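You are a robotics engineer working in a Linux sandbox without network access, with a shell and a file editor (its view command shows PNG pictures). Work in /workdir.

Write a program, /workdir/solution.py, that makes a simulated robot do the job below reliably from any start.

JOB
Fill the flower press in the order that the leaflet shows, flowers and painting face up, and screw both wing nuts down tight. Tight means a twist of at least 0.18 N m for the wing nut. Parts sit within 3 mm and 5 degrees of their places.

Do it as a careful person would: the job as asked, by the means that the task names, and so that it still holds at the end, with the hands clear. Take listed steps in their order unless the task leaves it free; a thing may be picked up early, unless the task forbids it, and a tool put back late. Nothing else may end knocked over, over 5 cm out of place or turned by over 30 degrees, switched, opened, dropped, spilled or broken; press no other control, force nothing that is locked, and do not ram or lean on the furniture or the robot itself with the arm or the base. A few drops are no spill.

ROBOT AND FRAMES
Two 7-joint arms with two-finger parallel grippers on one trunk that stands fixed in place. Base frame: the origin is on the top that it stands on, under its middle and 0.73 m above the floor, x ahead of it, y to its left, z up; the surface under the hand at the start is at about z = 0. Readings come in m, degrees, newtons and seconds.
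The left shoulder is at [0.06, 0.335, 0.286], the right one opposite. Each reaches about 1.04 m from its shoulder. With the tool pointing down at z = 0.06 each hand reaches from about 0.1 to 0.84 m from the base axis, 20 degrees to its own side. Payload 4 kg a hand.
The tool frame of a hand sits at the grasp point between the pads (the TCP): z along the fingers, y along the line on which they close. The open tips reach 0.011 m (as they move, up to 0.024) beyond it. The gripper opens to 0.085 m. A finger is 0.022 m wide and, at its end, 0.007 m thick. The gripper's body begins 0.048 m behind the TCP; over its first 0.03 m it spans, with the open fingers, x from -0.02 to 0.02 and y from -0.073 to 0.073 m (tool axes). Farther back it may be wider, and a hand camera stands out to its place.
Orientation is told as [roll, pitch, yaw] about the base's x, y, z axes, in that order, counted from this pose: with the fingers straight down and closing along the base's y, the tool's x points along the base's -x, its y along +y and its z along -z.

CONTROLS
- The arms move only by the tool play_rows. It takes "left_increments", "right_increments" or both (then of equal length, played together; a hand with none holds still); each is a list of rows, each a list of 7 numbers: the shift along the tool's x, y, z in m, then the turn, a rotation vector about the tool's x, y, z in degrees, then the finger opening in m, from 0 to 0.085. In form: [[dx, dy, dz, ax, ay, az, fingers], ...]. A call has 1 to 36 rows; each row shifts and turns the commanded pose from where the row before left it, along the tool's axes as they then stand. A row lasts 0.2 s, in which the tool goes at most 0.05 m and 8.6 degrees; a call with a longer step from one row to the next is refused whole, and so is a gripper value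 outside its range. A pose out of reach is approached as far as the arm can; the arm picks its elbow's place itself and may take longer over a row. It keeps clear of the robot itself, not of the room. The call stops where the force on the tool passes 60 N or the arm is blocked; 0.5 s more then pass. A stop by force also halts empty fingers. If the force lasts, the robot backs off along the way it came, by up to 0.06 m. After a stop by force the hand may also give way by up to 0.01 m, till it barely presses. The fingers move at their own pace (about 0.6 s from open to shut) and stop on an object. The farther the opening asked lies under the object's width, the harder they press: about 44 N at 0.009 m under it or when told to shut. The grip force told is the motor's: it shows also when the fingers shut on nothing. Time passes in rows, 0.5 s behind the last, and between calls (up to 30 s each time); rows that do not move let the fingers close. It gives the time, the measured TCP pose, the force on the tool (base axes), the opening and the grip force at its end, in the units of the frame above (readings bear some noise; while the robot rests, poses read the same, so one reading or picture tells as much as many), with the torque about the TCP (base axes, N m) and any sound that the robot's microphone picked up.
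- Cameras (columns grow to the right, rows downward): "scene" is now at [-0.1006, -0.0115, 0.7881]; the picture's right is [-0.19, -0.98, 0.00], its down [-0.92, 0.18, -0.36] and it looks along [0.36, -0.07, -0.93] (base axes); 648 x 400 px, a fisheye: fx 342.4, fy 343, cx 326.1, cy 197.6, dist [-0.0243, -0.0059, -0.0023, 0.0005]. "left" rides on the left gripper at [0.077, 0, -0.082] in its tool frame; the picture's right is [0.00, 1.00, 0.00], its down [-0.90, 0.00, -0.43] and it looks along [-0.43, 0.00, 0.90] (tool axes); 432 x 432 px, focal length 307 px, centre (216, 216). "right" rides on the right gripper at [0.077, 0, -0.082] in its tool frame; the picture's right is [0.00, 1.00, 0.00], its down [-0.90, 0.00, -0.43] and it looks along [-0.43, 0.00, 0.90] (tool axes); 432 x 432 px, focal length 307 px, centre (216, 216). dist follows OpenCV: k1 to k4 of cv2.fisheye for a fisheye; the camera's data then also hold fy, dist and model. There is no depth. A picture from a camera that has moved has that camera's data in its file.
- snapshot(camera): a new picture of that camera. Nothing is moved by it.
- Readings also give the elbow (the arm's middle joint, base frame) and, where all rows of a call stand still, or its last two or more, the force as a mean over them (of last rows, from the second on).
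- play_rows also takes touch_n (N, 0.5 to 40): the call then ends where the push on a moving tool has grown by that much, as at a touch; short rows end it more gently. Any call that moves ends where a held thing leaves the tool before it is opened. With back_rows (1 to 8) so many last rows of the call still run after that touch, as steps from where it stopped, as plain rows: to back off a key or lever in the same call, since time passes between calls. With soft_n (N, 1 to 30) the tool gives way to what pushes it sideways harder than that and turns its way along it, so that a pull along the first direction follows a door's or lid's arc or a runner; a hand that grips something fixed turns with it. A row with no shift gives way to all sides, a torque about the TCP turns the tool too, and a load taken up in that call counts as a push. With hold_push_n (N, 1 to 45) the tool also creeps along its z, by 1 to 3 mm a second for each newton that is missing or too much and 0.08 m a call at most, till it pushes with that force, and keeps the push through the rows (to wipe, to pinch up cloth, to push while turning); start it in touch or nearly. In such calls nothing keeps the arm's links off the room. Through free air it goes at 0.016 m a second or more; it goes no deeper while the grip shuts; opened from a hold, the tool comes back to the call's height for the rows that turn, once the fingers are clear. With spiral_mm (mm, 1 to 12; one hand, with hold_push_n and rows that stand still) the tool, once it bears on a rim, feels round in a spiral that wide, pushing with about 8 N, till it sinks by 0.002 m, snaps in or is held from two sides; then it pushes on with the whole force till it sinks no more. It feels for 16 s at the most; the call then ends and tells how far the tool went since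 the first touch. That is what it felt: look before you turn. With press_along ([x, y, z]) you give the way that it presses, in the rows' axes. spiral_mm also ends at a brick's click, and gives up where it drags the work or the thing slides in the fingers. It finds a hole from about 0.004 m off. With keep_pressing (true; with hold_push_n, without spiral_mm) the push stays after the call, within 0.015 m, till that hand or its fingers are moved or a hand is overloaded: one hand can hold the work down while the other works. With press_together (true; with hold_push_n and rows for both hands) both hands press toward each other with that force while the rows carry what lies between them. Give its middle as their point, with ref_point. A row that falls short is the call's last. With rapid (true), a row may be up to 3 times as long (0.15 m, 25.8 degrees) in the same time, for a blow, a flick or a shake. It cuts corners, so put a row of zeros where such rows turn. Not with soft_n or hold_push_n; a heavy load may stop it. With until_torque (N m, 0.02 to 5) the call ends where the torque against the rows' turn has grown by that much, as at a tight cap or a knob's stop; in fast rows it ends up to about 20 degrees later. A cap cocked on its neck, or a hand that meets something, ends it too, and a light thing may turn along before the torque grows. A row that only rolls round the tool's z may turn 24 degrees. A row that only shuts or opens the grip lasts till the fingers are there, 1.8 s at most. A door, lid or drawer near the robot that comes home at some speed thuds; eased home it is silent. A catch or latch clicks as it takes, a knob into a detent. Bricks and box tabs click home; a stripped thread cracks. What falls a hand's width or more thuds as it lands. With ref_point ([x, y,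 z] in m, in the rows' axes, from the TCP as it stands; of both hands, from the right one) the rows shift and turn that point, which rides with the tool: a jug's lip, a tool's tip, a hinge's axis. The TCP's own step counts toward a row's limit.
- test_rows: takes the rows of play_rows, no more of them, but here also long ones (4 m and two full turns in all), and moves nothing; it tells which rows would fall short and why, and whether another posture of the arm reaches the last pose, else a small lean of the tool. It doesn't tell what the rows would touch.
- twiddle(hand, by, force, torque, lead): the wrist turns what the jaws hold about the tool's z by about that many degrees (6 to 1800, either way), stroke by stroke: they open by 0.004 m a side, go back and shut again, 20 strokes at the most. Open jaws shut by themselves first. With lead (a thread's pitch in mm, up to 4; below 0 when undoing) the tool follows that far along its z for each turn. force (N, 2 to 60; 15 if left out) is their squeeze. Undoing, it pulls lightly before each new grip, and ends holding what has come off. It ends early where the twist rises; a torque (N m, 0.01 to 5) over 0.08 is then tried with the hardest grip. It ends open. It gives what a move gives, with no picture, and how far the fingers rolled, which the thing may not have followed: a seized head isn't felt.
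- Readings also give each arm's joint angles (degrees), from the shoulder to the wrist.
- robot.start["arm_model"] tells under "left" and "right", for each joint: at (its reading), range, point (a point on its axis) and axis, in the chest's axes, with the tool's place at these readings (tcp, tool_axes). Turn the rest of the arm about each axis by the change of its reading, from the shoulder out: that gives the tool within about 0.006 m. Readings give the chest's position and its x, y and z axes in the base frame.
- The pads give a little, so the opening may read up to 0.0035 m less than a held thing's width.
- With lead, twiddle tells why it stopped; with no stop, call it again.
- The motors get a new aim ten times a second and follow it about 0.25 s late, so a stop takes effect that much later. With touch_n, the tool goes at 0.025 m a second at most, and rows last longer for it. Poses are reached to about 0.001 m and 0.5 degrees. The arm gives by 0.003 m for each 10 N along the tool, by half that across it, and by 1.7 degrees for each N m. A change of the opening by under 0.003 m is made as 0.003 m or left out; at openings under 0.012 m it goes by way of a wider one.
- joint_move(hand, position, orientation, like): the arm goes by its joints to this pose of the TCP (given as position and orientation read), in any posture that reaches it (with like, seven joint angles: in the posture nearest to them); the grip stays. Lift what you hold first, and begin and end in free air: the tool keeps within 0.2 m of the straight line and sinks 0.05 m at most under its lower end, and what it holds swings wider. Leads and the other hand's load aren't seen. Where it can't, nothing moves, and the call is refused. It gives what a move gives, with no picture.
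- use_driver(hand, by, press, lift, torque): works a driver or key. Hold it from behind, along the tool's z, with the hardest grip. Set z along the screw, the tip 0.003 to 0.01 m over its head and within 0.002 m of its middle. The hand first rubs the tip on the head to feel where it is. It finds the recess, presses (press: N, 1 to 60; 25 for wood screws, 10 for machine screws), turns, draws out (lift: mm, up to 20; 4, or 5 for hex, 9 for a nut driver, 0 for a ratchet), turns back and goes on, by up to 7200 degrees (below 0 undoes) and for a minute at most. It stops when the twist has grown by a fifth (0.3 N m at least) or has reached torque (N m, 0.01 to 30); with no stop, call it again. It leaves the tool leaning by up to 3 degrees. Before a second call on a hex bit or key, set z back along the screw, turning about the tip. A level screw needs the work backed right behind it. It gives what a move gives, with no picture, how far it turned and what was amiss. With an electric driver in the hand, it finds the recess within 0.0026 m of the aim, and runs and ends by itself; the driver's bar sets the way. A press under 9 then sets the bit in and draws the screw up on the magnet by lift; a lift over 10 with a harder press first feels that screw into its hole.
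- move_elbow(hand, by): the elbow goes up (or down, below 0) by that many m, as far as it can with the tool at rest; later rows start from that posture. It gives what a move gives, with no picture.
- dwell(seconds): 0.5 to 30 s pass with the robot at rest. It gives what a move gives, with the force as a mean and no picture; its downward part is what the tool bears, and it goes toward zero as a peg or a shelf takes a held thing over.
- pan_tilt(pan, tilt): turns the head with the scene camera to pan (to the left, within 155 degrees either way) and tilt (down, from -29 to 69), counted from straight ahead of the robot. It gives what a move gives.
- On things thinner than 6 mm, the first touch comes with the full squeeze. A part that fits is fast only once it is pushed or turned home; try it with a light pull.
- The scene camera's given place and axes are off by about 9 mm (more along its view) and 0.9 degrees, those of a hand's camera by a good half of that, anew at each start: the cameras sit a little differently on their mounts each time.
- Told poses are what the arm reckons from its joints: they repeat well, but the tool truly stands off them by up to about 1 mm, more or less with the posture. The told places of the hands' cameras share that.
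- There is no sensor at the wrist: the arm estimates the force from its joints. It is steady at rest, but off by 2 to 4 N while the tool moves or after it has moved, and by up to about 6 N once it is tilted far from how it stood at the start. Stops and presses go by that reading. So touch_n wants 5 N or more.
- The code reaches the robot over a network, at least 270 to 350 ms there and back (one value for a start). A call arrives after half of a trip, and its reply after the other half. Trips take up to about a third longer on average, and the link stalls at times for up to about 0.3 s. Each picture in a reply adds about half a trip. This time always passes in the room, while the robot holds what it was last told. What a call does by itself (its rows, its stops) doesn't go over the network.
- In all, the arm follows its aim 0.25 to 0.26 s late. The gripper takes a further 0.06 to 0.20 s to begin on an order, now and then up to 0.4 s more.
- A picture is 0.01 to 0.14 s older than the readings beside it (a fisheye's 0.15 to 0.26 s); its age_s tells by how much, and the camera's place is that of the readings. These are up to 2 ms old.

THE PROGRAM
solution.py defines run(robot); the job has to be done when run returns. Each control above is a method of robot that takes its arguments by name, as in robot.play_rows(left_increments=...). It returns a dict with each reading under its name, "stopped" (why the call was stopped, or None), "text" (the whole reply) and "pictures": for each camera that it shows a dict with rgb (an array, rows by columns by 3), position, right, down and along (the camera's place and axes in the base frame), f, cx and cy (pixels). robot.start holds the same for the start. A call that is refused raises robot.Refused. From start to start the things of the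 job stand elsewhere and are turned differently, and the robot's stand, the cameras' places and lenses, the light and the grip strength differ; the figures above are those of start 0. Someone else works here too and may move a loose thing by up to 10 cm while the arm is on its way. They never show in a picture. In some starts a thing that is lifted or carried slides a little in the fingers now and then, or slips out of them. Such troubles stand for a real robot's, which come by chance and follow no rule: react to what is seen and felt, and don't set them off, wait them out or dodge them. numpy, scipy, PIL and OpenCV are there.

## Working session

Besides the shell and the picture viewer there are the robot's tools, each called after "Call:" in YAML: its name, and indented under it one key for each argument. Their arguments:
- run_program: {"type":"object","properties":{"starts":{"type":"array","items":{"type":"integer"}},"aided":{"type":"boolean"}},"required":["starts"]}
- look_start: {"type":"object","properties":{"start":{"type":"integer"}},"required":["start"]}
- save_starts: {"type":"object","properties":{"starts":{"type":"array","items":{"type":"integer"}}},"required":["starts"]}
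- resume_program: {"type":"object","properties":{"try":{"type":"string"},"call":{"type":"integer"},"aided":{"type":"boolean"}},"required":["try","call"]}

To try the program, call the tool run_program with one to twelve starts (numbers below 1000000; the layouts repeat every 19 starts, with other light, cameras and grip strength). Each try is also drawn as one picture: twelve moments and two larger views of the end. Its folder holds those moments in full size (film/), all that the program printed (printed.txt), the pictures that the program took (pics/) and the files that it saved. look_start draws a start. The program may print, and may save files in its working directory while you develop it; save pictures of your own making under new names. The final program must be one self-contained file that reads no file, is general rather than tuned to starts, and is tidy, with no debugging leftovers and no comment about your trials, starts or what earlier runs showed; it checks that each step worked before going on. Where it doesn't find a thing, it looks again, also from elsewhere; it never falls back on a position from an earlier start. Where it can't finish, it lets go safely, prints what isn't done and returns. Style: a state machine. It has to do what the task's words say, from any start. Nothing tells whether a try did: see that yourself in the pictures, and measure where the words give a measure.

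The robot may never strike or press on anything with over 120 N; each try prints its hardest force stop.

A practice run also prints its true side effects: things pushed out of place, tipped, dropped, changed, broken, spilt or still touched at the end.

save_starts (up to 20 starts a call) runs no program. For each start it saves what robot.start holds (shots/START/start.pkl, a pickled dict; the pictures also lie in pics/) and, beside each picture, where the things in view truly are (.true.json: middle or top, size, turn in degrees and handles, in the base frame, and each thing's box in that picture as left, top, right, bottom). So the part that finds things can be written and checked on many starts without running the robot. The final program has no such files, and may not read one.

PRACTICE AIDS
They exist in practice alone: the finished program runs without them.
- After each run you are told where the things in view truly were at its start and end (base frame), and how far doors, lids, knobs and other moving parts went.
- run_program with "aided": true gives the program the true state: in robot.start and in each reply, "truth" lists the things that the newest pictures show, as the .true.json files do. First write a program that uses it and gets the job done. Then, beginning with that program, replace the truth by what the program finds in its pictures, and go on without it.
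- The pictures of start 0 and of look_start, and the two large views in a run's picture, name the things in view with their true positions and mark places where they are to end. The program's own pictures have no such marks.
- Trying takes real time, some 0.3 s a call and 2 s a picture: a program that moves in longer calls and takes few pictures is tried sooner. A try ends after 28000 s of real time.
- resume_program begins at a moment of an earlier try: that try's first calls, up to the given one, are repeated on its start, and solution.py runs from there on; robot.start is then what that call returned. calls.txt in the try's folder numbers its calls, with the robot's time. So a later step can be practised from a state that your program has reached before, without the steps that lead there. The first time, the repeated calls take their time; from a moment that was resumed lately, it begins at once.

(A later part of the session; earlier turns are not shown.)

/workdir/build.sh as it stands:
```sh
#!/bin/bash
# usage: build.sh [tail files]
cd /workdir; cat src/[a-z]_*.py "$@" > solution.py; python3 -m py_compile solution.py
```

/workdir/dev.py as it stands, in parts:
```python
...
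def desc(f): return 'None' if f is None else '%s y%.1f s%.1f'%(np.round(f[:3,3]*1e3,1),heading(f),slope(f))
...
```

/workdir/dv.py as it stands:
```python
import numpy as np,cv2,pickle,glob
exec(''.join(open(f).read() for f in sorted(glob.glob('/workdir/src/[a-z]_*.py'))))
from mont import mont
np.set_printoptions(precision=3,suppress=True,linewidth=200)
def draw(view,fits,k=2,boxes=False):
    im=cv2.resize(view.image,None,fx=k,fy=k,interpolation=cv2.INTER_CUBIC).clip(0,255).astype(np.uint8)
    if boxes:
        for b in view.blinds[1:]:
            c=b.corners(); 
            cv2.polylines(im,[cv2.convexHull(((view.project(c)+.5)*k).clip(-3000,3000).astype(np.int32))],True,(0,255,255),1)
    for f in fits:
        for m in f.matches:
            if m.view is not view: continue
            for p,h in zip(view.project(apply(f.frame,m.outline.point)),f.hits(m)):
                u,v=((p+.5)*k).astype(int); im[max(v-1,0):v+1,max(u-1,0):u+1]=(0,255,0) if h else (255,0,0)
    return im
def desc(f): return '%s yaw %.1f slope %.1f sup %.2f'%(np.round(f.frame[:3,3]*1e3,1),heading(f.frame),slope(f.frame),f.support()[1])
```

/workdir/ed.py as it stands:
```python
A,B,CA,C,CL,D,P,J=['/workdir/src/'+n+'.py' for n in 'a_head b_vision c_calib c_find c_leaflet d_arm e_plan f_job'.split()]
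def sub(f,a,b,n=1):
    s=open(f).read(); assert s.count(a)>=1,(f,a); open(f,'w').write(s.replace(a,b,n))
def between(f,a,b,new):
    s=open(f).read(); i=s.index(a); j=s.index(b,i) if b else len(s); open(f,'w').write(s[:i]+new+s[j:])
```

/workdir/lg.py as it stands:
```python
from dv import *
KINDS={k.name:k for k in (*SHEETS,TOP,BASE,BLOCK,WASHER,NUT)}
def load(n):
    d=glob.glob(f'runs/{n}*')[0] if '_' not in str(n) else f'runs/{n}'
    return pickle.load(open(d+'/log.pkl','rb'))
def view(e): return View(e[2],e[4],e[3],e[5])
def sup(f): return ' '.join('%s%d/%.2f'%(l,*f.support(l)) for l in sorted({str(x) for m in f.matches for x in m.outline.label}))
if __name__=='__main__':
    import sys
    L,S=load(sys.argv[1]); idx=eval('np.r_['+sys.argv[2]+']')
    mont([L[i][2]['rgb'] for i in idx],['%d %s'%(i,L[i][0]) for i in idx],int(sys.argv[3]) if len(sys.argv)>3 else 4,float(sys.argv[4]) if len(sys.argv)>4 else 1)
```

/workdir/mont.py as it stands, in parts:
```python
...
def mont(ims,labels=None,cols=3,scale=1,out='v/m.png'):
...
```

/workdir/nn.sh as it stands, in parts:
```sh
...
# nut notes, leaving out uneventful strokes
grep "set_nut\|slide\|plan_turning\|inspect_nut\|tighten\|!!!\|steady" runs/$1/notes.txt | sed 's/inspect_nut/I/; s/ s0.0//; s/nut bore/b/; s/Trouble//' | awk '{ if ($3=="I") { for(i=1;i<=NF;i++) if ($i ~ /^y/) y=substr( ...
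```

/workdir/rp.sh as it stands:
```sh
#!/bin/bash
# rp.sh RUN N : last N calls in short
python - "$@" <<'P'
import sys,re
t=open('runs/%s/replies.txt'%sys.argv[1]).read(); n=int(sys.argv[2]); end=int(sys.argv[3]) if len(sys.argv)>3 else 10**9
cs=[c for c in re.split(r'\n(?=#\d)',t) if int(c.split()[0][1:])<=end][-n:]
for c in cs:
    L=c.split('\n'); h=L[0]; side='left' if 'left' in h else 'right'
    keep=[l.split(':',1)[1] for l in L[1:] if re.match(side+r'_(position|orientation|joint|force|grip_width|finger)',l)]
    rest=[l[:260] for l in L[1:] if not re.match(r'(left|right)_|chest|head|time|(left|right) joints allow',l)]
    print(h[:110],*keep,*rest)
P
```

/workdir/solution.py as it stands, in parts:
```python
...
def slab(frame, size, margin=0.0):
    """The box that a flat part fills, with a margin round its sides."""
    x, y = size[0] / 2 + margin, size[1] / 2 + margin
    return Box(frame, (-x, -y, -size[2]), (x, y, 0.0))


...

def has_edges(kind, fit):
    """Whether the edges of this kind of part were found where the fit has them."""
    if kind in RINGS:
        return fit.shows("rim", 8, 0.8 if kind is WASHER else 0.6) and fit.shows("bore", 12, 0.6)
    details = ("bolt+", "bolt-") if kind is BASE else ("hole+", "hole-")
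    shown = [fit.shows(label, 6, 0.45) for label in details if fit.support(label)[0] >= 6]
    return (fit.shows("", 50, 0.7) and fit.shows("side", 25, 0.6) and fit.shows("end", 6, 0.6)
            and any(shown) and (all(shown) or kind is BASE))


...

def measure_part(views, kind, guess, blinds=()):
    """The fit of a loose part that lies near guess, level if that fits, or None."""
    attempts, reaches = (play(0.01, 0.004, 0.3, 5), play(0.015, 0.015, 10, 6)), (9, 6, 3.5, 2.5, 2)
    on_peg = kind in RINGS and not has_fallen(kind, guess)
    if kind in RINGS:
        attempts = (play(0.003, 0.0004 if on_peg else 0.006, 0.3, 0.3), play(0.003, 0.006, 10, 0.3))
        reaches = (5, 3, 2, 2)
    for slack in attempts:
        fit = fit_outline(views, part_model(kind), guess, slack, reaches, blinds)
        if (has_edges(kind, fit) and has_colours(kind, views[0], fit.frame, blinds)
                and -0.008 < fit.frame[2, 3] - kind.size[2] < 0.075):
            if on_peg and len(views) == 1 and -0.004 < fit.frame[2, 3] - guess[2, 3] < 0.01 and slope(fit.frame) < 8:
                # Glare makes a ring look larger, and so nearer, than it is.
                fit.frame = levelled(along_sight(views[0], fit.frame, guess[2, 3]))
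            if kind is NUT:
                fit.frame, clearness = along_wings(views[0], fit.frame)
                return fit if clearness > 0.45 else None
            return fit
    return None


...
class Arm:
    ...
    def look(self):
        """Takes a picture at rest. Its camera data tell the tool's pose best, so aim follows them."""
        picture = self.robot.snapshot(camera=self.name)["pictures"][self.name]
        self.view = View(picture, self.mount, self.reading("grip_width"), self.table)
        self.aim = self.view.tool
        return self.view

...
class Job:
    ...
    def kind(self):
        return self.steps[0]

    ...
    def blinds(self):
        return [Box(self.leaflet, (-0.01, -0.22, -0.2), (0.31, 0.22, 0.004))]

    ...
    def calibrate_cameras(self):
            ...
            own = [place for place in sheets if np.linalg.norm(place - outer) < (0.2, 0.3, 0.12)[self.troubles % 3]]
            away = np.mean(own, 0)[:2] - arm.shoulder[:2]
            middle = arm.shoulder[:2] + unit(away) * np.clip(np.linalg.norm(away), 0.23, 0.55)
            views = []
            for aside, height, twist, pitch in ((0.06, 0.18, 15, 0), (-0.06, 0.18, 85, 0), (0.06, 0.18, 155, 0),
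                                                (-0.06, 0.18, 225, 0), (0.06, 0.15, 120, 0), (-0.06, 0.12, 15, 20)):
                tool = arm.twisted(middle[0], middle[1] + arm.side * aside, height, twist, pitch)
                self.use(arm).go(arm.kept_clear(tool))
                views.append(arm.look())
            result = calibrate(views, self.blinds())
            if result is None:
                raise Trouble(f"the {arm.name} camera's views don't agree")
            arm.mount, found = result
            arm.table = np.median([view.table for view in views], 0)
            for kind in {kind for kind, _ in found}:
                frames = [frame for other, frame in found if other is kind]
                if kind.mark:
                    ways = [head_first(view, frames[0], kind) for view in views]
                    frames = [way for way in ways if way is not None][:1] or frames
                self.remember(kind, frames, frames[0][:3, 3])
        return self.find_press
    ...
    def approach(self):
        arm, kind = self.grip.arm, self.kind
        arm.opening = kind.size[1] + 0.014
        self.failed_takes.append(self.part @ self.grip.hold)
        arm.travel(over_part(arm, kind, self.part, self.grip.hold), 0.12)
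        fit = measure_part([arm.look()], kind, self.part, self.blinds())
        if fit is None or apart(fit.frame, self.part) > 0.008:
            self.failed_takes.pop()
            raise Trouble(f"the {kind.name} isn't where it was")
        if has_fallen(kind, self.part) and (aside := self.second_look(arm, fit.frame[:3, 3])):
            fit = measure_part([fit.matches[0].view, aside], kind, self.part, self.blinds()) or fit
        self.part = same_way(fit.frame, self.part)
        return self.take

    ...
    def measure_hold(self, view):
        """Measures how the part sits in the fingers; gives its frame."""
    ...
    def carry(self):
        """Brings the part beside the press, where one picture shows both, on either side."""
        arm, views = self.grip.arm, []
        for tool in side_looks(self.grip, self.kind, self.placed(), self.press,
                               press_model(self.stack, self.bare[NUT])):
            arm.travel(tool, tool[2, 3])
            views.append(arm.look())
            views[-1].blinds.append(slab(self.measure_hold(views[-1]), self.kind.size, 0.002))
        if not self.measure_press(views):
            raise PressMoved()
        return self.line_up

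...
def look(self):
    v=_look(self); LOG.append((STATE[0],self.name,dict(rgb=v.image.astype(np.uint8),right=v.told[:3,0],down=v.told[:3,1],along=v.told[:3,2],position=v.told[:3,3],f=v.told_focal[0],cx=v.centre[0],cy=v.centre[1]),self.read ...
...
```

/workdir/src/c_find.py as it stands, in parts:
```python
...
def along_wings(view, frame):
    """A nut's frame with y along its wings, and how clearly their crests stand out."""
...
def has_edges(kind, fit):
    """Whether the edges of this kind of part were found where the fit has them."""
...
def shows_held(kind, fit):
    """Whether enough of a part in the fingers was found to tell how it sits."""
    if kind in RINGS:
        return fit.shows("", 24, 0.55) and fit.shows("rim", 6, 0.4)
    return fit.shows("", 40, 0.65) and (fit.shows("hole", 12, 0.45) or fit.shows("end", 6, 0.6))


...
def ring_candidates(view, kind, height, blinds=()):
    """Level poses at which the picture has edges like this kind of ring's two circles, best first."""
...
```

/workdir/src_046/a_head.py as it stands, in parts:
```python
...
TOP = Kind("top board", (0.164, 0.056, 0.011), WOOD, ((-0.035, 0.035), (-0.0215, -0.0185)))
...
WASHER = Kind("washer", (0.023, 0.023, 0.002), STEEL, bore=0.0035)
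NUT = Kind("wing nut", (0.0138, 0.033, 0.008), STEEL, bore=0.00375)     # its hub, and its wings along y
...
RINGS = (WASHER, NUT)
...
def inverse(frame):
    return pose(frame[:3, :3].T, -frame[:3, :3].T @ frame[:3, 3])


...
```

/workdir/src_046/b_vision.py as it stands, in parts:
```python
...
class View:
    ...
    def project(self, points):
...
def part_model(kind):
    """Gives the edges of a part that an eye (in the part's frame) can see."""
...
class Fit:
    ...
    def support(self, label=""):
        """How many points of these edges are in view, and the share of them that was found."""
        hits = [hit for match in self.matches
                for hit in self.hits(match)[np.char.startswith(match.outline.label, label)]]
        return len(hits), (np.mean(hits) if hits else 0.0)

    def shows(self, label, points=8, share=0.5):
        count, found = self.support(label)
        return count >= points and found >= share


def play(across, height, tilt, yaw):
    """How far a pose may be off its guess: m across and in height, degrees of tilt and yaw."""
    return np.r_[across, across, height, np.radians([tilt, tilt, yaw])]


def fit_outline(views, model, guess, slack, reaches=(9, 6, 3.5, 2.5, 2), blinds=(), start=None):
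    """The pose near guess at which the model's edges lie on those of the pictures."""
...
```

```bash
cd /workdir; cp -r src src_048; for d in runs/048_*; do echo "== $d"; grep "tighten" $d/notes.txt | grep -e "-6:" | cut -c1-170; done; for d in runs/048_*; do grep -H -B3 -A1 '!!!' $d/notes.txt | sed 's/runs\/048_//; s/\/notes.txt//' | cut -c1-165; done
```

```text
== runs/048_start76
1061 c560 tighten [145:145] idle -0.01 0:-.07 10:-.06 20:.43 10:.84 -6:.66 w0.0043
1488 c769 tighten [183:183] idle 0.01 0:-.02 10:-.04 20:-.03 20:.20 10:-.01 10:-.03 20:.06 20:.14 20:.19 10:.27 10:.30 10:.17 10:.18 10:-.01 -6:-.14 w0.0029
1521 c787 tighten [185:185] idle 0.01 0:.15 10:-.01 20:.07 20:-.01 20:-.06 20:.17 20:.03 20:-.13 20:.93 -6:.73 w0.0060
== runs/048_start78
1086 c554 tighten [139:139] idle 0.08 0:.11 10:.16 20:.00 20:.11 20:.16 20:.06 20:.08 20:.07 20:.75 -6:.62 w0.0048
1558 c776 tighten [177:177] idle -0.00 0:-.15 10:.15 20:-.07 20:-.07 20:-.07 20:-.04 20:-.04 20:-.08 20:-.03 20:-.12 11:.56 -6:.36 w0.0036
1581 c788 tighten [179:179] idle -0.00 0:.16 10:.64 10:.72 -6:.59 w0.0080
== runs/048_start80
1092 c551 tighten [144:144] idle 0.18 0:.16 10:.22 20:.24 20:.22 20:.12 20:.17 20:.21 20:.22 20:.19 20:.45 10:.49 -6:.02 w0.0032
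1131 c573 tighten [146:146] idle 0.18 0:.06 10:.37 10:.52 10:.25 10:.29 20:.13 20:.18 20:.20 20:.20 20:.12 20:.18 20:.25 7:.53 -6:.13 w0.0032
1155 c586 tighten [148:148] idle 0.18 0:.11 10:.54 10:.70 10:.89 -6:.76 w0.0108
1608 c805 tighten [186:186] idle 0.08 0:-.03 10:.03 20:.10 20:.07 20:.04 20:-.06 20:.07 20:.09 20:.51 10:.61 -6:.46 w0.0097
== runs/048_start81
1045 c566 tighten [146:146] idle 0.08 0:-.01 10:.14 20:.11 20:.06 20:.60 10:.70 -6:.69 w0.0076
1532 c805 tighten [187:187] idle 0.03 0:-.02 10:.10 20:.03 20:-.14 20:-.13 20:-.05 20:.00 20:-.04 20:-.05 20:.63 10:.78 -6:.59 w0.0113
== runs/048_start82
1143 c580 tighten [141:141] idle 0.03 0:.06 10:.10 20:-.02 20:.15 20:.10 20:.01 20:.98 -6:.89 w0.0056
1618 c805 tighten [180:180] idle 0.08 0:.15 10:.20 20:1.11 -6:.85 w0.0068
== runs/048_start83
1098 c557 tighten [144:144] idle 0.10 0:.10 10:.15 20:.17 20:.05 20:.24 20:.82 -6:.65 w0.0080
1586 c786 tighten [183:183] idle 0.06 0:-.16 10:.41 10:.68 -6:.44 w0.0075
== runs/048_start85
1042 c559 tighten [147:147] idle 0.19 0:.19 10:.21 20:.20 20:.40 10:.20 10:.16 20:.34 10:.38 10:.09 10:.22 20:.13 20:.84 -6:.63 w0.0048
1494 c777 tighten [185:185] idle 0.11 0:.16 10:.08 20:-.01 20:.04 20:.17 20:.08 20:-.08 20:.68 10:.62 10:.79 -6:.71 w0.0111
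== runs/048_start86
1147 c587 tighten [147:147] idle 0.03 0:.06 10:.12 20:.61 10:.82 -6:.60 w0.0112
1626 c818 tighten [186:186] idle 0.09 0:.16 10:.46 10:.72 -6:.60 w0.0053
== runs/048_start88
1071 c548 tighten [137:137] idle 0.09 0:-.03 10:.02 20:.11 20:-.09 20:-.03 20:-.03 20:.01 20:.07 20:.52 10:1.01 -6:.82 w0.0044
1597 c801 tighten [178:178] idle 0.05 0:-.04 10:.06 20:.04 20:-.15 20:.00 20:-.10 20:-.14 20:-.05 20:-.13 20:.72 -6:.60 w0.0060
== runs/048_start90
1128 c557 tighten [139:139] idle 0.15 0:.02 10:.15 20:.18 20:.99 -6:.14 10:.98 -6:.62 w0.0032
1611 c790 tighten [179:179] idle 0.10 0:.07 10:.11 20:.83 -6:.87 w0.0048
== runs/048_start92
1156 c567 tighten [143:143] idle 0.19 0:.04 10:.21 20:.86 -6:.79 w0.0060
1645 c797 tighten [184:184] idle 0.16 0:.15 10:.26 20:.27 20:.75 10:.90 -6:.78 w0.0080
== runs/048_start94
1169 c589 tighten [148:148] idle 0.04 0:.04 10:.70 -6:.01 10:.91 -6:.47 w0.0037
1631 c805 tighten [185:185] idle 0.03 0:.01 10:-.11 20:-.12 20:.05 20:.16 20:.04 20:.02 20:.09 20:1.10 -6:.86 w0.0064
start78-506 c263 find_part [76:77] 
start78-514 c266 plan [77:77] top board [463.6 263.3  10.6] y81.2 s0.0 left pitch 8 cost 1.4
start78-520 c268 approach [77:78] [463.5 263.4  10.7] y81.1 s0.1
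start78:!!! take: Trouble('a finger has met something beside the top board')
start78-525 c270 take [78:78] w 0.0700 f 0.4 hold [-2.7  0.  11.1] y-0.0 s8.0
start82-552 c287 check_room [82:82] [ 228.  -225.6   16.7] y164.6 s0.1
start82-559 c290 find_part [82:83] 
start82-568 c293 plan [83:83] washer [ 464.4 -304.3   23. ] y-0.0 s0.0 right pitch 22 cost 1.2
start82:!!! approach: Trouble("the washer isn't where it was")
start82-574 c295 approach [83:84] [ 464.4 -304.3   23. ] y-0.0 s0.0
--
start82-675 c354 check_room [102:102] [ 228.4 -225.4   16.8] y164.9 s0.0
start82-684 c357 find_part [102:103] 
start82-692 c360 plan [103:103] wing nut [ 470.4 -363.8   29. ] y6.0 s0.0 right pitch 22 cost 1.3
start82:!!! approach: Trouble("the wing nut isn't where it was")
start82-696 c362 approach [103:104] [ 470.4 -363.8   29. ] y6.0 s0.0
--
start82-705 c368 plan [105:105] wing nut [ 468.4 -362.1   29. ] y6.0 s0.0 right pitch 22 cost 1.3
start82-709 c370 approach [105:106] [ 468.2 -362.3   29. ] y6.0 s0.0
start82-717 c375 take [106:107] w 0.0325 f 17.9 hold [-8.1 -0.1 15.2] y-0.0 s21.9
start82:!!! carry_ring: Trouble("the wing nut can't be made out in the fingers")
start82-727 c380 carry_ring [107:109] [ 228.4 -225.4   16.8] y164.9 s0.0 hold [-8.4 -0.1 15.3] y0.0 s21.7
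start85-478 c261 take [78:78] w 0.0561 f 18.5 hold [-34.3  -0.   12.6] y-0.0 s28.0
start85-484 c267 carry [78:80] [ 340.9 -173.    17.1] y90.4 s0.1 hold [-33.5  -0.3  12.1] y-1.1 s28.3
start85-496 c277 line_up [80:85] hold [-33.5  -0.1  12. ] y-0.7 s28.3 hole+24/0.96 hole-24/0.96 side+41/1.00 side-40/0.93
start85:!!! thread: Trouble("the top board has met a bolt's tip")
start85-498 c279 thread [85:86] hold [-34.8   0.2  11.4] y-0.0 s33.5 end+17/1.00 hole+24/0.83 hole-24/1.00 side+40/1.00 side-38/1.00
start86-204 c76 take [23:23] w 0.0500 f 18.6 hold [-2.9 -0.   9.9] y0.0 s8.0
start86-211 c82 carry [23:25] [177.3 185.   15.4] y-27.4 s0.0 hold [-3.2  0.3  8.7] y-0.0 s8.0
start86-216 c86 line_up [25:27] hold [-3.3 -0.2  8.6] y-0.3 s8.5 end+15/0.47 hole+24/0.92 side+32/1.00 side-33/0.97
start86:!!! thread: Trouble("the corrugated pad has met a bolt's tip")
start86-218 c88 thread [27:28] hold [-4.6  0.4  8.8] y0.0 s8.5 end+15/0.87 hole+24/0.25 side+34/0.91 side-32/0.97
--
start86-513 c270 find_part [80:81] 
start86-521 c273 plan [81:81] top board [393.  232.1  10.9] y21.8 s0.0 left pitch 16 cost 0.9
start86-525 c275 approach [81:82] [392.7 232.4  10.8] y21.8 s0.2
start86:!!! take: Trouble('a finger has met something beside the top board')
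start86-529 c277 take [82:82] w 0.0705 f 0.5 hold [ 5.4  0.  12. ] y180.0 s16.0
start88-1160 c592 inspect_nut [148:150] [241.9 -14.7  16. ] y14.4 s0.0 gap 6.5
start88-1177 c603 steady_press [150:150] [  0.15   0.01   0.06 -40.     0.    35.  ]
start88-1183 c605 pinch_wings [150:150] 
start88:!!! run_down: Trouble('stopped in row 3 (left hand): the arm was blocked (arm near the other arm); the commanded pose is now the measured one')
start88-1189 c608 run_down [150:150] idle 0.09 0:.03 41:.09 w0.0028
```

View /workdir/runs/048_start82/film.png

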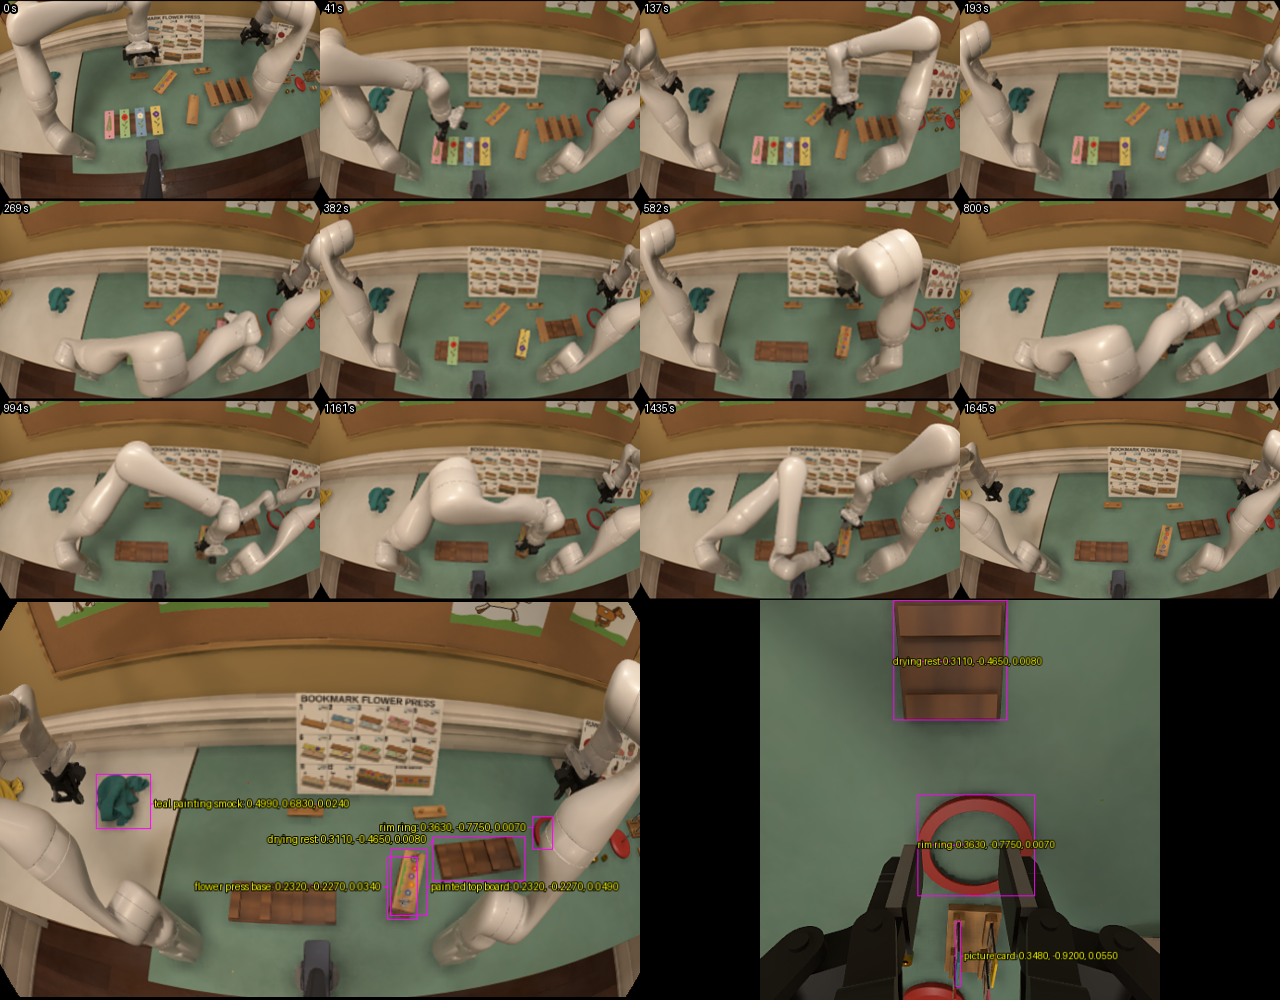

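```bash
cd /workdir; grep -A9 '!!!' runs/048_start78/notes.txt | cut -c1-150; grep -A9 '!!! take' runs/048_start86/notes.txt | cut -c1-150; ./rp.sh 048_start78 2 270;  grep -B6 -A10 '!!!' runs/048_start85/notes.txt | cut -c1-150; grep -h "plan .*top" runs/048_*/notes.txt | cut -c1-120; cat > t64.py <<'E'
from lg import *
L,S=load('048_start82'); ims=[]
for i,k in ((83,WASHER),(103,NUT),(105,NUT),(106,NUT),(107,NUT),(108,NUT)):
    v=view(L[i]); e=L[i][6]
    g=e['part'] if L[i][0] in('approach','take') else v.tool@inverse(e['grip'][1])
    fs=[fit_outline([v],part_model(k),g,s,(5,3,2,2)) for s in (play(0.003,0.0004,.3,.3),play(.003,.006,10,.3))]
    print(i,L[i][0],[(desc(f),sup(f)) for f in fs], along_wings(v,fs[0].frame)[1] if k is NUT else '')
    c=v.project(g[:3,3][None])[0]
    for f in fs:
        kk=4; im=draw(v,[f],kk); x,y=(c*kk).astype(int); im=cv2.copyMakeBorder(im,200,200,200,200,0); ims.append(im[y:y+400,x:x+400])
mont(ims,[str(i) for i in range(len(ims))],4,0.8)
E
python t64.py
```

```text
!!! take: Trouble('a finger has met something beside the top board')
525 c270 take [78:78] w 0.0700 f 0.4 hold [-2.7  0.  11.1] y-0.0 s8.0
528 c272 recover [78:78] 
528 c272 go_on [78:78] 
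528 c272 check_room [78:78] [312.9 169.8  15.9] y-27.3 s0.0
531 c275 find_part [78:79] 
531 c276 plan [79:79] top board [442.2 199.8  10.7] y84.2 s0.0 left pitch 8 cost 1.0
538 c278 approach [79:80] [442.3 200.   10.3] y84.2 s0.1
546 c282 take [80:80] w 0.0559 f 19.4 hold [ 2.7  0.  11.1] y180.0 s8.0
555 c288 carry [80:82] [313.2 170.5  15.6] y-27.3 s0.0 hold [ 2.6 -0.3 11. ] y-179.9 s7.9
!!! take: Trouble('a finger has met something beside the top board')
529 c277 take [82:82] w 0.0705 f 0.5 hold [ 5.4  0.  12. ] y180.0 s16.0
533 c279 recover [82:82] 
533 c279 go_on [82:82] 
533 c279 check_room [82:82] [177.3 185.   15.5] y-27.6 s0.2
535 c282 find_part [82:83] 
535 c283 plan [83:83] top board [410.6 310.2  10.8] y25.7 s0.1 left pitch 16 cost 0.9
538 c285 approach [83:84] [410.4 310.   10.7] y25.6 s0.2
546 c289 take [84:84] w 0.0560 f 19.7 hold [ 5.4  0.  12. ] y180.0 s16.0
553 c295 carry [84:86] [177.2 185.7  15.6] y-27.7 s0.0 hold [ 6.1 -0.1 11.8] y-179.9 s16.2
#269 take play_rows {'left_increments': 6}  [0.4625, 0.2612, 0.042]  [0.0, 8.1, -98.8]  [-1.6, 1.2, -0.1]  0.07  0.0  [32.3, 38.7, 24.0, 113.5, -12.9, 31.6, -83.2]
#270 take play_rows {'left_increments': 6, 'touch_n': 6.0}  [0.4638, 0.2611, 0.0286]  [-0.1, 8.1, -98.9]  [-1.2, 0.6, 1.3]  0.07  0.4  [31.6, 40.5, 23.1, 113.5, -13.7, 29.9, -82.6] stopped in row 6 (left hand): the force on the tool changed by as much as was asked; the commanded pose now lies on the row's line, as far along as the tool got
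458 c252 find_part [76:77] 
466 c255 plan [77:77] top board [ 447.3 -231.3   10.4] y94.6 s0.0 right pitch 28 cost 2.4
470 c257 approach [77:78] [ 446.7 -231.5   11.1] y94.5 s0.0
478 c261 take [78:78] w 0.0561 f 18.5 hold [-34.3  -0.   12.6] y-0.0 s28.0
484 c267 carry [78:80] [ 340.9 -173.    17.1] y90.4 s0.1 hold [-33.5  -0.3  12.1] y-1.1 s28.3
496 c277 line_up [80:85] hold [-33.5  -0.1  12. ] y-0.7 s28.3 hole+24/0.96 hole-24/0.96 side+41/1.00 side-40/0.93
!!! thread: Trouble("the top board has met a bolt's tip")
498 c279 thread [85:86] hold [-34.8   0.2  11.4] y-0.0 s33.5 end+17/1.00 hole+24/0.83 hole-24/1.00 side+40/1.00 side-38/1.00
500 c280 recover [86:86] 
500 c280 go_on [86:86] 
506 c286 carry [86:88] [ 341.2 -173.    16.4] y90.4 s0.0 hold [-35.    0.   11.6] y-0.1 s33.5
513 c292 line_up [88:91] hold [-34.9   0.1  11.4] y-0.1 s33.5 end+17/1.00 hole+24/0.96 hole-24/0.96 side+40/1.00 side-39/1.00
515 c294 thread [91:92] hold [-34.9   0.1  11.3] y-0.1 s33.5 end+17/1.00 hole+24/0.92 hole-24/0.83 side+40/1.00 side-38/1.00
521 c297 lay_down [92:92] 
521 c298 check_place [92:93] end+17/1.00 end-17/1.00 side+53/1.00 side-53/1.00
521 c298 check_room [93:93] [ 341.2 -173.    16.4] y90.4 s0.0
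530 c301 find_part [93:94] 
485 c264 plan [80:80] top board [424.5 -30.9  10. ] y92.8 s0.0 right pitch 8 cost 0.7
514 c266 plan [77:77] top board [463.6 263.3  10.6] y81.2 s0.0 left pitch 8 cost 1.4
531 c276 plan [79:79] top board [442.2 199.8  10.7] y84.2 s0.0 left pitch 8 cost 1.0
525 c275 plan [82:82] top board [394.9  94.   10.9] y170.0 s0.1 right pitch 8 cost 0.8
475 c268 plan [79:79] top board [392.7  -9.3  10.8] y-172.1 s0.1 right pitch 8 cost 0.7
517 c264 plan [75:75] top board [ 411.6 -104.6   11.2] y139.0 s0.0 left pitch 8 cost 0.9
499 c263 plan [79:79] top board [406.7  24.3  11.4] y-74.7 s0.1 left pitch 8 cost 0.7
466 c255 plan [77:77] top board [ 447.3 -231.3   10.4] y94.6 s0.0 right pitch 28 cost 2.4
521 c273 plan [81:81] top board [393.  232.1  10.9] y21.8 s0.0 left pitch 16 cost 0.9
535 c283 plan [83:83] top board [410.6 310.2  10.8] y25.7 s0.1 left pitch 16 cost 0.9
484 c258 plan [75:75] top board [433.6 -57.2  10.2] y163.2 s0.0 right pitch 8 cost 0.7
523 c262 plan [75:75] top board [ 416.6 -126.7   10.1] y-14.3 s0.1 left pitch 8 cost 0.9
533 c264 plan [78:78] top board [401.5 162.7  10.7] y104.2 s0.1 right pitch 8 cost 0.9
557 c280 plan [81:81] top board [398.3 307.4  10.7] y83.5 s0.0 right pitch 28 cost 1.6
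83 approach [('[ 463.2 -302.3   23. ] yaw -0.0 slope 0.0 sup 0.83', 'bore24/0.96 rim36/0.75'), ('[ 463.2 -302.2   21.3] yaw -0.0 slope 2.8 sup 0.85', 'bore24/0.96 rim36/0.78')] 
103 approach [('[ 470.9 -364.4   29. ] yaw 6.0 slope 0.0 sup 0.44', 'bore24/0.50 rim30/0.40'), ('[ 470.8 -364.6   27.1] yaw 6.0 slope 0.3 sup 0.48', 'bore24/0.50 rim30/0.47')] 0.43768297417568264
105 approach [('[ 468.2 -362.3   29. ] yaw 6.0 slope 0.0 sup 1.00', 'bore24/1.00 rim30/1.00'), ('[ 468.2 -362.3   29.1] yaw 6.0 slope 0.0 sup 1.00', 'bore24/1.00 rim30/1.00')] 0.8345285660176064
106 take [('[ 468. -362.   29.] yaw 6.0 slope 0.0 sup 0.85', 'bore24/0.67 rim28/1.00'), ('[ 468.2 -362.    29.6] yaw 6.0 slope 3.3 sup 0.80', 'bore24/0.62 rim26/0.96')] 0.7252876313281784
107 carry_ring [('[ 213.9 -255.2  104.6] yaw -165.2 slope 0.1 sup 0.69', 'bore24/0.79 rim28/0.61'), ('[ 214.8 -254.8  101.8] yaw -165.3 slope 5.7 sup 0.68', 'bore24/0.62 rim26/0.73')] 0.7670818928817159
108 carry_ring [('[ 185.  -148.   105.3] yaw -165.1 slope 0.1 sup 0.56', 'bore24/0.75 rim28/0.39'), ('[ 186.2 -147.4  101.2] yaw -165.4 slope 7.0 sup 0.56', 'bore24/0.58 rim26/0.54')] 0.6865845686071271
```

View /workdir/v/m.png

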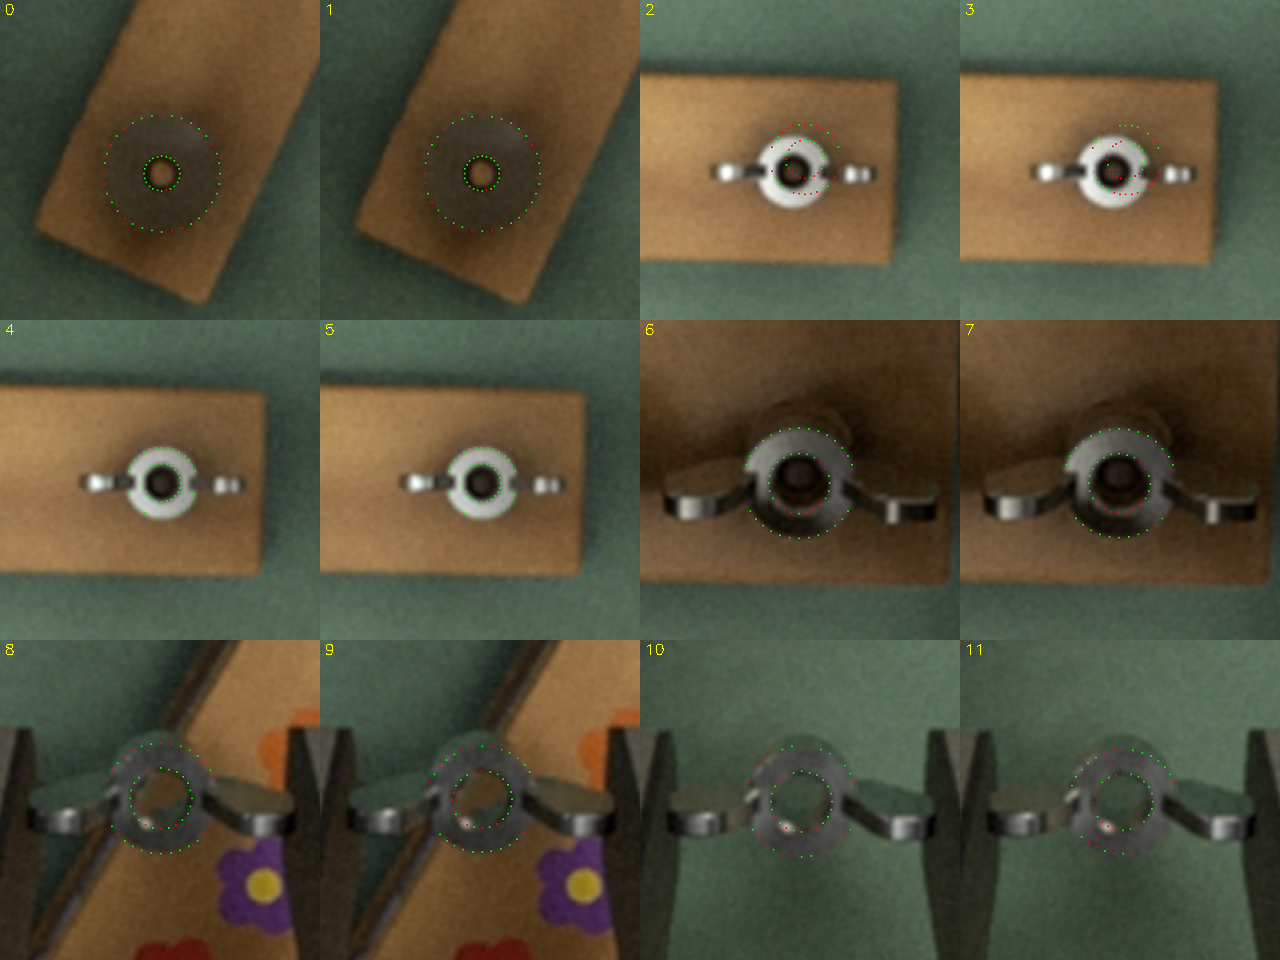

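```bash
cd /workdir; cat > t65.py <<'E'
from lg import *
import glob,collections,sys
from multiprocessing import Pool
def one(r):
    L,S=load(r[5:]); out=[]
    for i,e in enumerate(L):
        st=e[6]
        if not st['steps']: continue
        k=KINDS[st['steps'][0]]
        if e[0] in('carry_ring','line_up','thread','set_nut','carry') and st['grip']:
            v=view(e); g=v.tool@inverse(st['grip'][1])
            f=fit_outline([v],part_model(k),g,*((play(0.002,0.0003,1,0.3),(5,3,2,2)) if k in RINGS else (play(0.004, 0.003, 5, 2), (7, 4, 2.5, 2))))
            out.append((k.name if k in RINGS or k is TOP else 'sheet',e[0],f.support()[1],f.support('rim' if k in RINGS else 'hole')[1],shows_held(k,f),r[5:],i))
        if e[0]=='approach' and k in RINGS:
            f=fit_outline([view(e)],part_model(k),st['part'],play(0.003,0.0004,.3,.3),(5,3,2,2))
            out.append((k.name,e[0],f.support('bore')[1],f.support('rim')[1],has_edges(k,f),r[5:],i))
        if e[0] in ('find_part','check_place','approach') and (k in RINGS or i%3==0):
            v=view(e)
            for g in ring_candidates(v,WASHER,0.023):
                for s in (play(0.003,0.0004,.3,.3),play(.003,.006,10,.3)):
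                    f=fit_outline([v],part_model(WASHER),g,s,(5,3,2,2))
                    if f.shows('rim',8,.6) and f.shows('bore',12,.6): out.append(('cand',e[0],f.support('bore')[1],f.support('rim')[1],tuple(f.frame[:3,3].round(3)),r[5:],i))
    return out
R=sorted(glob.glob('runs/04[568]*'))
with Pool(2) as p: O=sum(p.map(one,R),[])
pickle.dump(O,open('t65.pkl','wb'))
T=collections.defaultdict(list)
for o in O:
    if o[0]!='cand': T[o[:2]].append(o[2:5])
for k,v in sorted(T.items()):
    v=np.array(v,float); print(k,len(v),np.percentile(v[:,0],[0,3,10,50]).round(2),np.percentile(v[:,1],[0,3,10,50]).round(2),'fails',int((1-v[:,2]).sum()))
print([o for o in O if o[0]!='cand' and not o[4]])
E
time python t65.py; python - <<'E'
import pickle
O=pickle.load(open('/workdir/t65.pkl','rb'))
for o in O:
    if o[0]=='cand' and o[3]<0.8: print(o[1],'%.2f %.2f'%o[2:4],[float(x) for x in o[4]],o[5:])
E
```

```text
('sheet', 'carry') 449 [0.46 0.76 0.86 0.95] [0.19 0.46 0.79 1.  ] fails 5
('sheet', 'line_up') 416 [0.74 0.79 0.86 0.95] [0.31 0.52 0.72 0.96] fails 0
('sheet', 'thread') 226 [0.66 0.77 0.83 0.95] [0.25 0.5  0.71 0.97] fails 0
('top board', 'carry') 56 [0.84 0.9  0.92 0.98] [0.73 0.83 0.88 1.  ] fails 0
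('top board', 'line_up') 65 [0.95 0.96 0.96 0.99] [0.92 0.92 0.96 1.  ] fails 0
('top board', 'thread') 28 [0.68 0.89 0.96 0.97] [0.29 0.73 0.87 1.  ] fails 1
('washer', 'approach') 67 [0.46 0.71 1.   1.  ] [0.47 0.53 0.91 1.  ] fails 5
('washer', 'carry_ring') 110 [0.55 0.68 0.76 0.87] [0.24 0.51 0.76 0.86] fails 1
('washer', 'line_up') 115 [0.58 0.72 0.78 0.89] [0.57 0.69 0.75 0.92] fails 0
('washer', 'thread') 55 [0.64 0.68 0.78 0.9 ] [0.43 0.61 0.77 0.92] fails 0
('wing nut', 'approach') 51 [0.5  0.79 0.88 1.  ] [0.4 1.  1.  1. ] fails 1
('wing nut', 'carry_ring') 100 [0.54 0.68 0.74 0.88] [0.39 0.57 0.73 0.92] fails 1
('wing nut', 'line_up') 91 [0.68 0.73 0.78 0.84] [0.58 0.7  0.77 0.92] fails 0
('wing nut', 'set_nut') 49 [0.6  0.64 0.74 0.8 ] [0.75 0.77 0.8  0.88] fails 0
[('sheet', 'carry', np.float64(0.6089743589743589), np.float64(0.5833333333333334), np.False_, '045_start42', 32), ('sheet', 'carry', np.float64(0.48366013071895425), np.float64(0.1875), np.False_, '045_start52', 23), ('washer', 'approach', np.float64(0.625), np.float64(0.5277777777777778), np.False_, '045_start52', 144), ('washer', 'approach', np.float64(0.4583333333333333), np.float64(0.5277777777777778), np.False_, '045_start52', 164), ('sheet', 'carry', np.float64(0.551948051948052), np.float64(0.3125), np.False_, '045_start57', 23), ('washer', 'approach', np.float64(1.0), np.float64(0.4722222222222222), np.False_, '045_start57', 101), ('sheet', 'carry', np.float64(0.5925925925925926), np.float64(0.5625), np.False_, '045_start73', 16), ('sheet', 'carry', np.float64(0.4645161290322581), np.float64(0.2916666666666667), np.False_, '045_start73', 63), ('washer', 'approach', np.float64(0.7083333333333334), np.float64(0.6666666666666666), np.False_, '046_start66', 112), ('washer', 'carry_ring', np.float64(0.5510204081632653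), np.float64(0.24), np.False_, '046_start66', 114), ('washer', 'approach', np.float64(0.9583333333333334), np.float64(0.75), np.False_, '048_start82', 83), ('wing nut', 'approach', np.float64(0.5), np.float64(0.4), np.False_, '048_start82', 103), ('wing nut', 'carry_ring', np.float64(0.5384615384615384), np.float64(0.39285714285714285), np.False_, '048_start82', 108), ('top board', 'thread', np.float64(0.6805555555555556), np.float64(0.2916666666666667), np.False_, '048_start85', 85)]
find_part 0.62 0.69 [0.491, 0.009, 0.019] ('045_start52', 126)
find_part 0.83 0.61 [0.492, 0.01, 0.023] ('045_start52', 142)
find_part 0.92 0.69 [0.492, 0.011, 0.019] ('045_start52', 142)
find_part 0.75 0.64 [0.491, 0.01, 0.018] ('045_start52', 146)
find_part 0.96 0.64 [0.492, 0.011, 0.02] ('045_start52', 162)
approach 0.67 0.64 [0.491, 0.011, 0.019] ('045_start52', 164)
find_part 0.96 0.66 [0.492, 0.007, 0.023] ('045_start52', 176)
find_part 1.00 0.73 [0.492, 0.006, 0.023] ('045_start52', 191)
find_part 1.00 0.79 [0.494, 0.006, 0.023] ('045_start52', 207)
approach 0.83 0.75 [0.414, -0.04, 0.023] ('046_start66', 112)
find_part 0.67 0.67 [0.438, -0.231, 0.023] ('046_start68', 39)
find_part 0.67 0.61 [0.298, -0.016, 0.03] ('046_start69', 190)
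find_part 0.67 0.61 [0.191, -0.025, 0.022] ('046_start69', 192)
find_part 0.67 0.61 [0.298, -0.017, 0.03] ('046_start69', 217)
find_part 0.67 0.67 [0.191, -0.026, 0.022] ('046_start69', 219)
find_part 0.67 0.64 [0.299, -0.016, 0.03] ('046_start69', 244)
find_part 0.67 0.64 [0.191, -0.025, 0.021] ('046_start69', 272)
find_part 0.71 0.67 [0.191, -0.025, 0.021] ('046_start69', 326)
find_part 0.79 0.64 [0.456, -0.029, 0.031] ('046_start70', 112)
approach 0.96 0.78 [0.448, -0.143, 0.023] ('046_start74', 54)
approach 0.67 0.74 [0.623, -0.119, 0.023] ('046_start74', 82)
check_place 1.00 0.60 [0.32, -0.053, 0.022] ('048_start76', 98)
find_part 0.83 0.75 [0.439, 0.407, 0.023] ('048_start80', 51)
approach 0.96 0.75 [0.463, -0.302, 0.023] ('048_start82', 83)
approach 0.96 0.78 [0.463, -0.302, 0.021] ('048_start82', 83)
approach 1.00 0.78 [0.463, -0.302, 0.021] ('048_start82', 85)
find_part 0.92 0.77 [0.429, 0.159, 0.023] ('048_start83', 78)
check_place 0.92 0.78 [0.414, -0.041, 0.023] ('048_start85', 60)
check_place 0.92 0.75 [0.414, -0.04, 0.023] ('048_start85', 60)
check_place 0.67 0.61 [0.121, -0.165, 0.024] ('048_start90', 93)
find_part 0.88 0.64 [0.437, 0.452, 0.023] ('048_start92', 96)
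find_part 0.92 0.64 [0.437, 0.452, 0.023] ('048_start92', 96)
approach 0.71 0.69 [0.587, 0.501, 0.022] ('048_start94', 101)
real	6m14.617s
user	11m49.001s
sys	0m24.049s
```

```bash
cd /workdir; python - <<'E'
from ed import *
sub(C,'''def has_edges(kind, fit):
    """Whether the edges of this kind of part were found where the fit has them."""
    if kind in RINGS:
        return fit.shows("rim", 8, 0.8 if kind is WASHER else 0.6) and fit.shows("bore", 12, 0.6)
''','''def has_edges(kind, fit, expected):
    """Whether the edges of this kind of part were found where the fit has them."""
    if kind in RINGS:
        # A bare peg looks much like a washer, so one that isn't expected has to show more of its rim.
        return fit.shows("rim", 8, 0.8 if kind is WASHER and not expected else 0.6) and fit.shows("bore", 12, 0.6)
''')
sub(C,"def measure_part(views, kind, guess, blinds=()):","def measure_part(views, kind, guess, blinds=(), expected=False):")
sub(C,"if (has_edges(kind, fit) and","if (has_edges(kind, fit, expected) and")
sub(J,"fit = measure_part([arm.look()], kind, self.part, self.blinds())","fit = measure_part([arm.look()], kind, self.part, self.blinds(), expected=True)")
sub(J,'''            views.append(arm.look())
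            views[-1].blinds.append(slab(self.measure_hold(views[-1]), self.kind.size, 0.002))
        board =''','''            views.append(arm.look())
            with suppress(Trouble):
                self.measure_hold(arm.view)
            arm.view.blinds.append(slab(arm.aim @ inverse(self.grip.hold), self.kind.size, 0.002))
        board =''')
sub(J,'''            views[-1].blinds.append(slab(self.measure_hold(views[-1]), self.kind.size, 0.002))
''','''            arm.view.blinds.append(slab(self.measure_hold(arm.view), self.kind.size, 0.002))
''')
E
./build.sh; awk 'length>120{print FILENAME": "FNR": "length}' solution.py; python -m pyflakes solution.py 2>&1 | head; python - <<'E'
import re,ast
s=open('/workdir/solution.py').read(); t=ast.parse(s)
names=set()
for n in ast.walk(t):
    if isinstance(n,(ast.FunctionDef,ast.ClassDef)): names.add(n.name)
    if isinstance(n,ast.Name) and isinstance(n.ctx,ast.Store): names.add(n.id)
    if isinstance(n,ast.Attribute) and isinstance(n.ctx,ast.Store): names.add(n.attr)
    if isinstance(n,ast.arg): names.add(n.arg)
    if isinstance(n,(ast.Import,ast.ImportFrom)):
        for a in n.names: names.add(a.asname or a.name)
print([n for n in sorted(names) if len(re.findall(r'\b'+re.escape(n)+r'\b',s))<2])
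# unused locals/args
for f in ast.walk(t):
    if isinstance(f,ast.FunctionDef):
        st={n.id for n in ast.walk(f) if isinstance(n,ast.Name) and isinstance(n.ctx,ast.Store)}|{a.arg for a in f.args.args}
        ld={n.id for n in ast.walk(f) if isinstance(n,ast.Name) and isinstance(n.ctx,ast.Load)}
        u=st-ld-{'_','self'}
        if u: print(f.name,u)
E
grep -n -B3 "^# ------" solution.py | grep -c "^[0-9]*-$"
```

```text
python3.13: No module named pyflakes
[]
22
```

```bash
cd /workdir; ./rp.sh 046_start69 7 359; grep -h "take \[" runs/04[3568]*/notes.txt | awk '$6>0.03 && $6<0.035 {print $6}' | sort | uniq -c; python - <<'E'
from lg import *
L,S=load('046_start69'); ims=[]
for i in (106,107,108,109,110):
    v=view(L[i]); print(i,L[i][0]); ims.append(L[i][2]['rgb'])
mont(ims,[str(i) for i in range(5)],3,1)
E
grep -o "wing nut middle[^;]*" runs/046_start69/*.txt | tail -4
```

```text
#352 take play_rows {'right_increments': 6}  [0.478, -0.3466, 0.0631]  [-0.3, 7.8, -153.1]  [0.2, 0.4, 0.0]  0.0468  0.1  [18.9, 35.6, 34.7, 118.4, -47.2, 33.9, 76.8]
#353 take play_rows {'right_increments': 6, 'touch_n': 6.0}  [0.4784, -0.3466, 0.0426]  [-0.3, 7.8, -153.1]  [0.3, 0.4, 0.5]  0.0468  0.1  [16.4, 37.9, 31.3, 119.0, -50.5, 30.8, 80.0]
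#355 take play_rows {'right_increments': 2}  [0.4785, -0.3466, 0.0427]  [-0.3, 7.8, -153.1]  [0.5, 0.6, 0.5]  0.0323  21.2  [16.4, 37.8, 31.3, 119.0, -50.6, 30.8, 80.0]
#356 take play_rows {'right_increments': 4}  [0.4779, -0.3465, 0.0505]  [-0.3, 7.8, -153.1]  [1.0, 0.1, 0.7]  0.0323  20.9  [17.2, 36.9, 32.3, 118.9, -49.1, 31.8, 78.7]
#357 carry_ring test_rows {'right_increments': 23} every row is in reach
#358 carry_ring play_rows {'right_increments': 18}  [0.1917, -0.1185, 0.1175]  [-0.3, 7.4, -43.0]  [0.3, 0.1, -0.1]  0.028  0.1  [54.7, 12.2, 7.0, 138.0, -17.2, 31.3, 104.1] stopped in row 18 (right hand): the held thing left the tool; the commanded pose is now the measured one
#359 recover play_rows {'right_increments': 2}  [0.1918, -0.1183, 0.1176]  [-0.3, 7.4, -43.0]  [1.9, -0.1, -0.9]  0.04  0.1  [54.7, 12.2, 7.0, 137.9, -17.2, 31.3, 104.1]
     16 0.0323
     28 0.0324
     18 0.0325
106 take
107 survey_press
108 find_part
109 find_part
110 find_part
```

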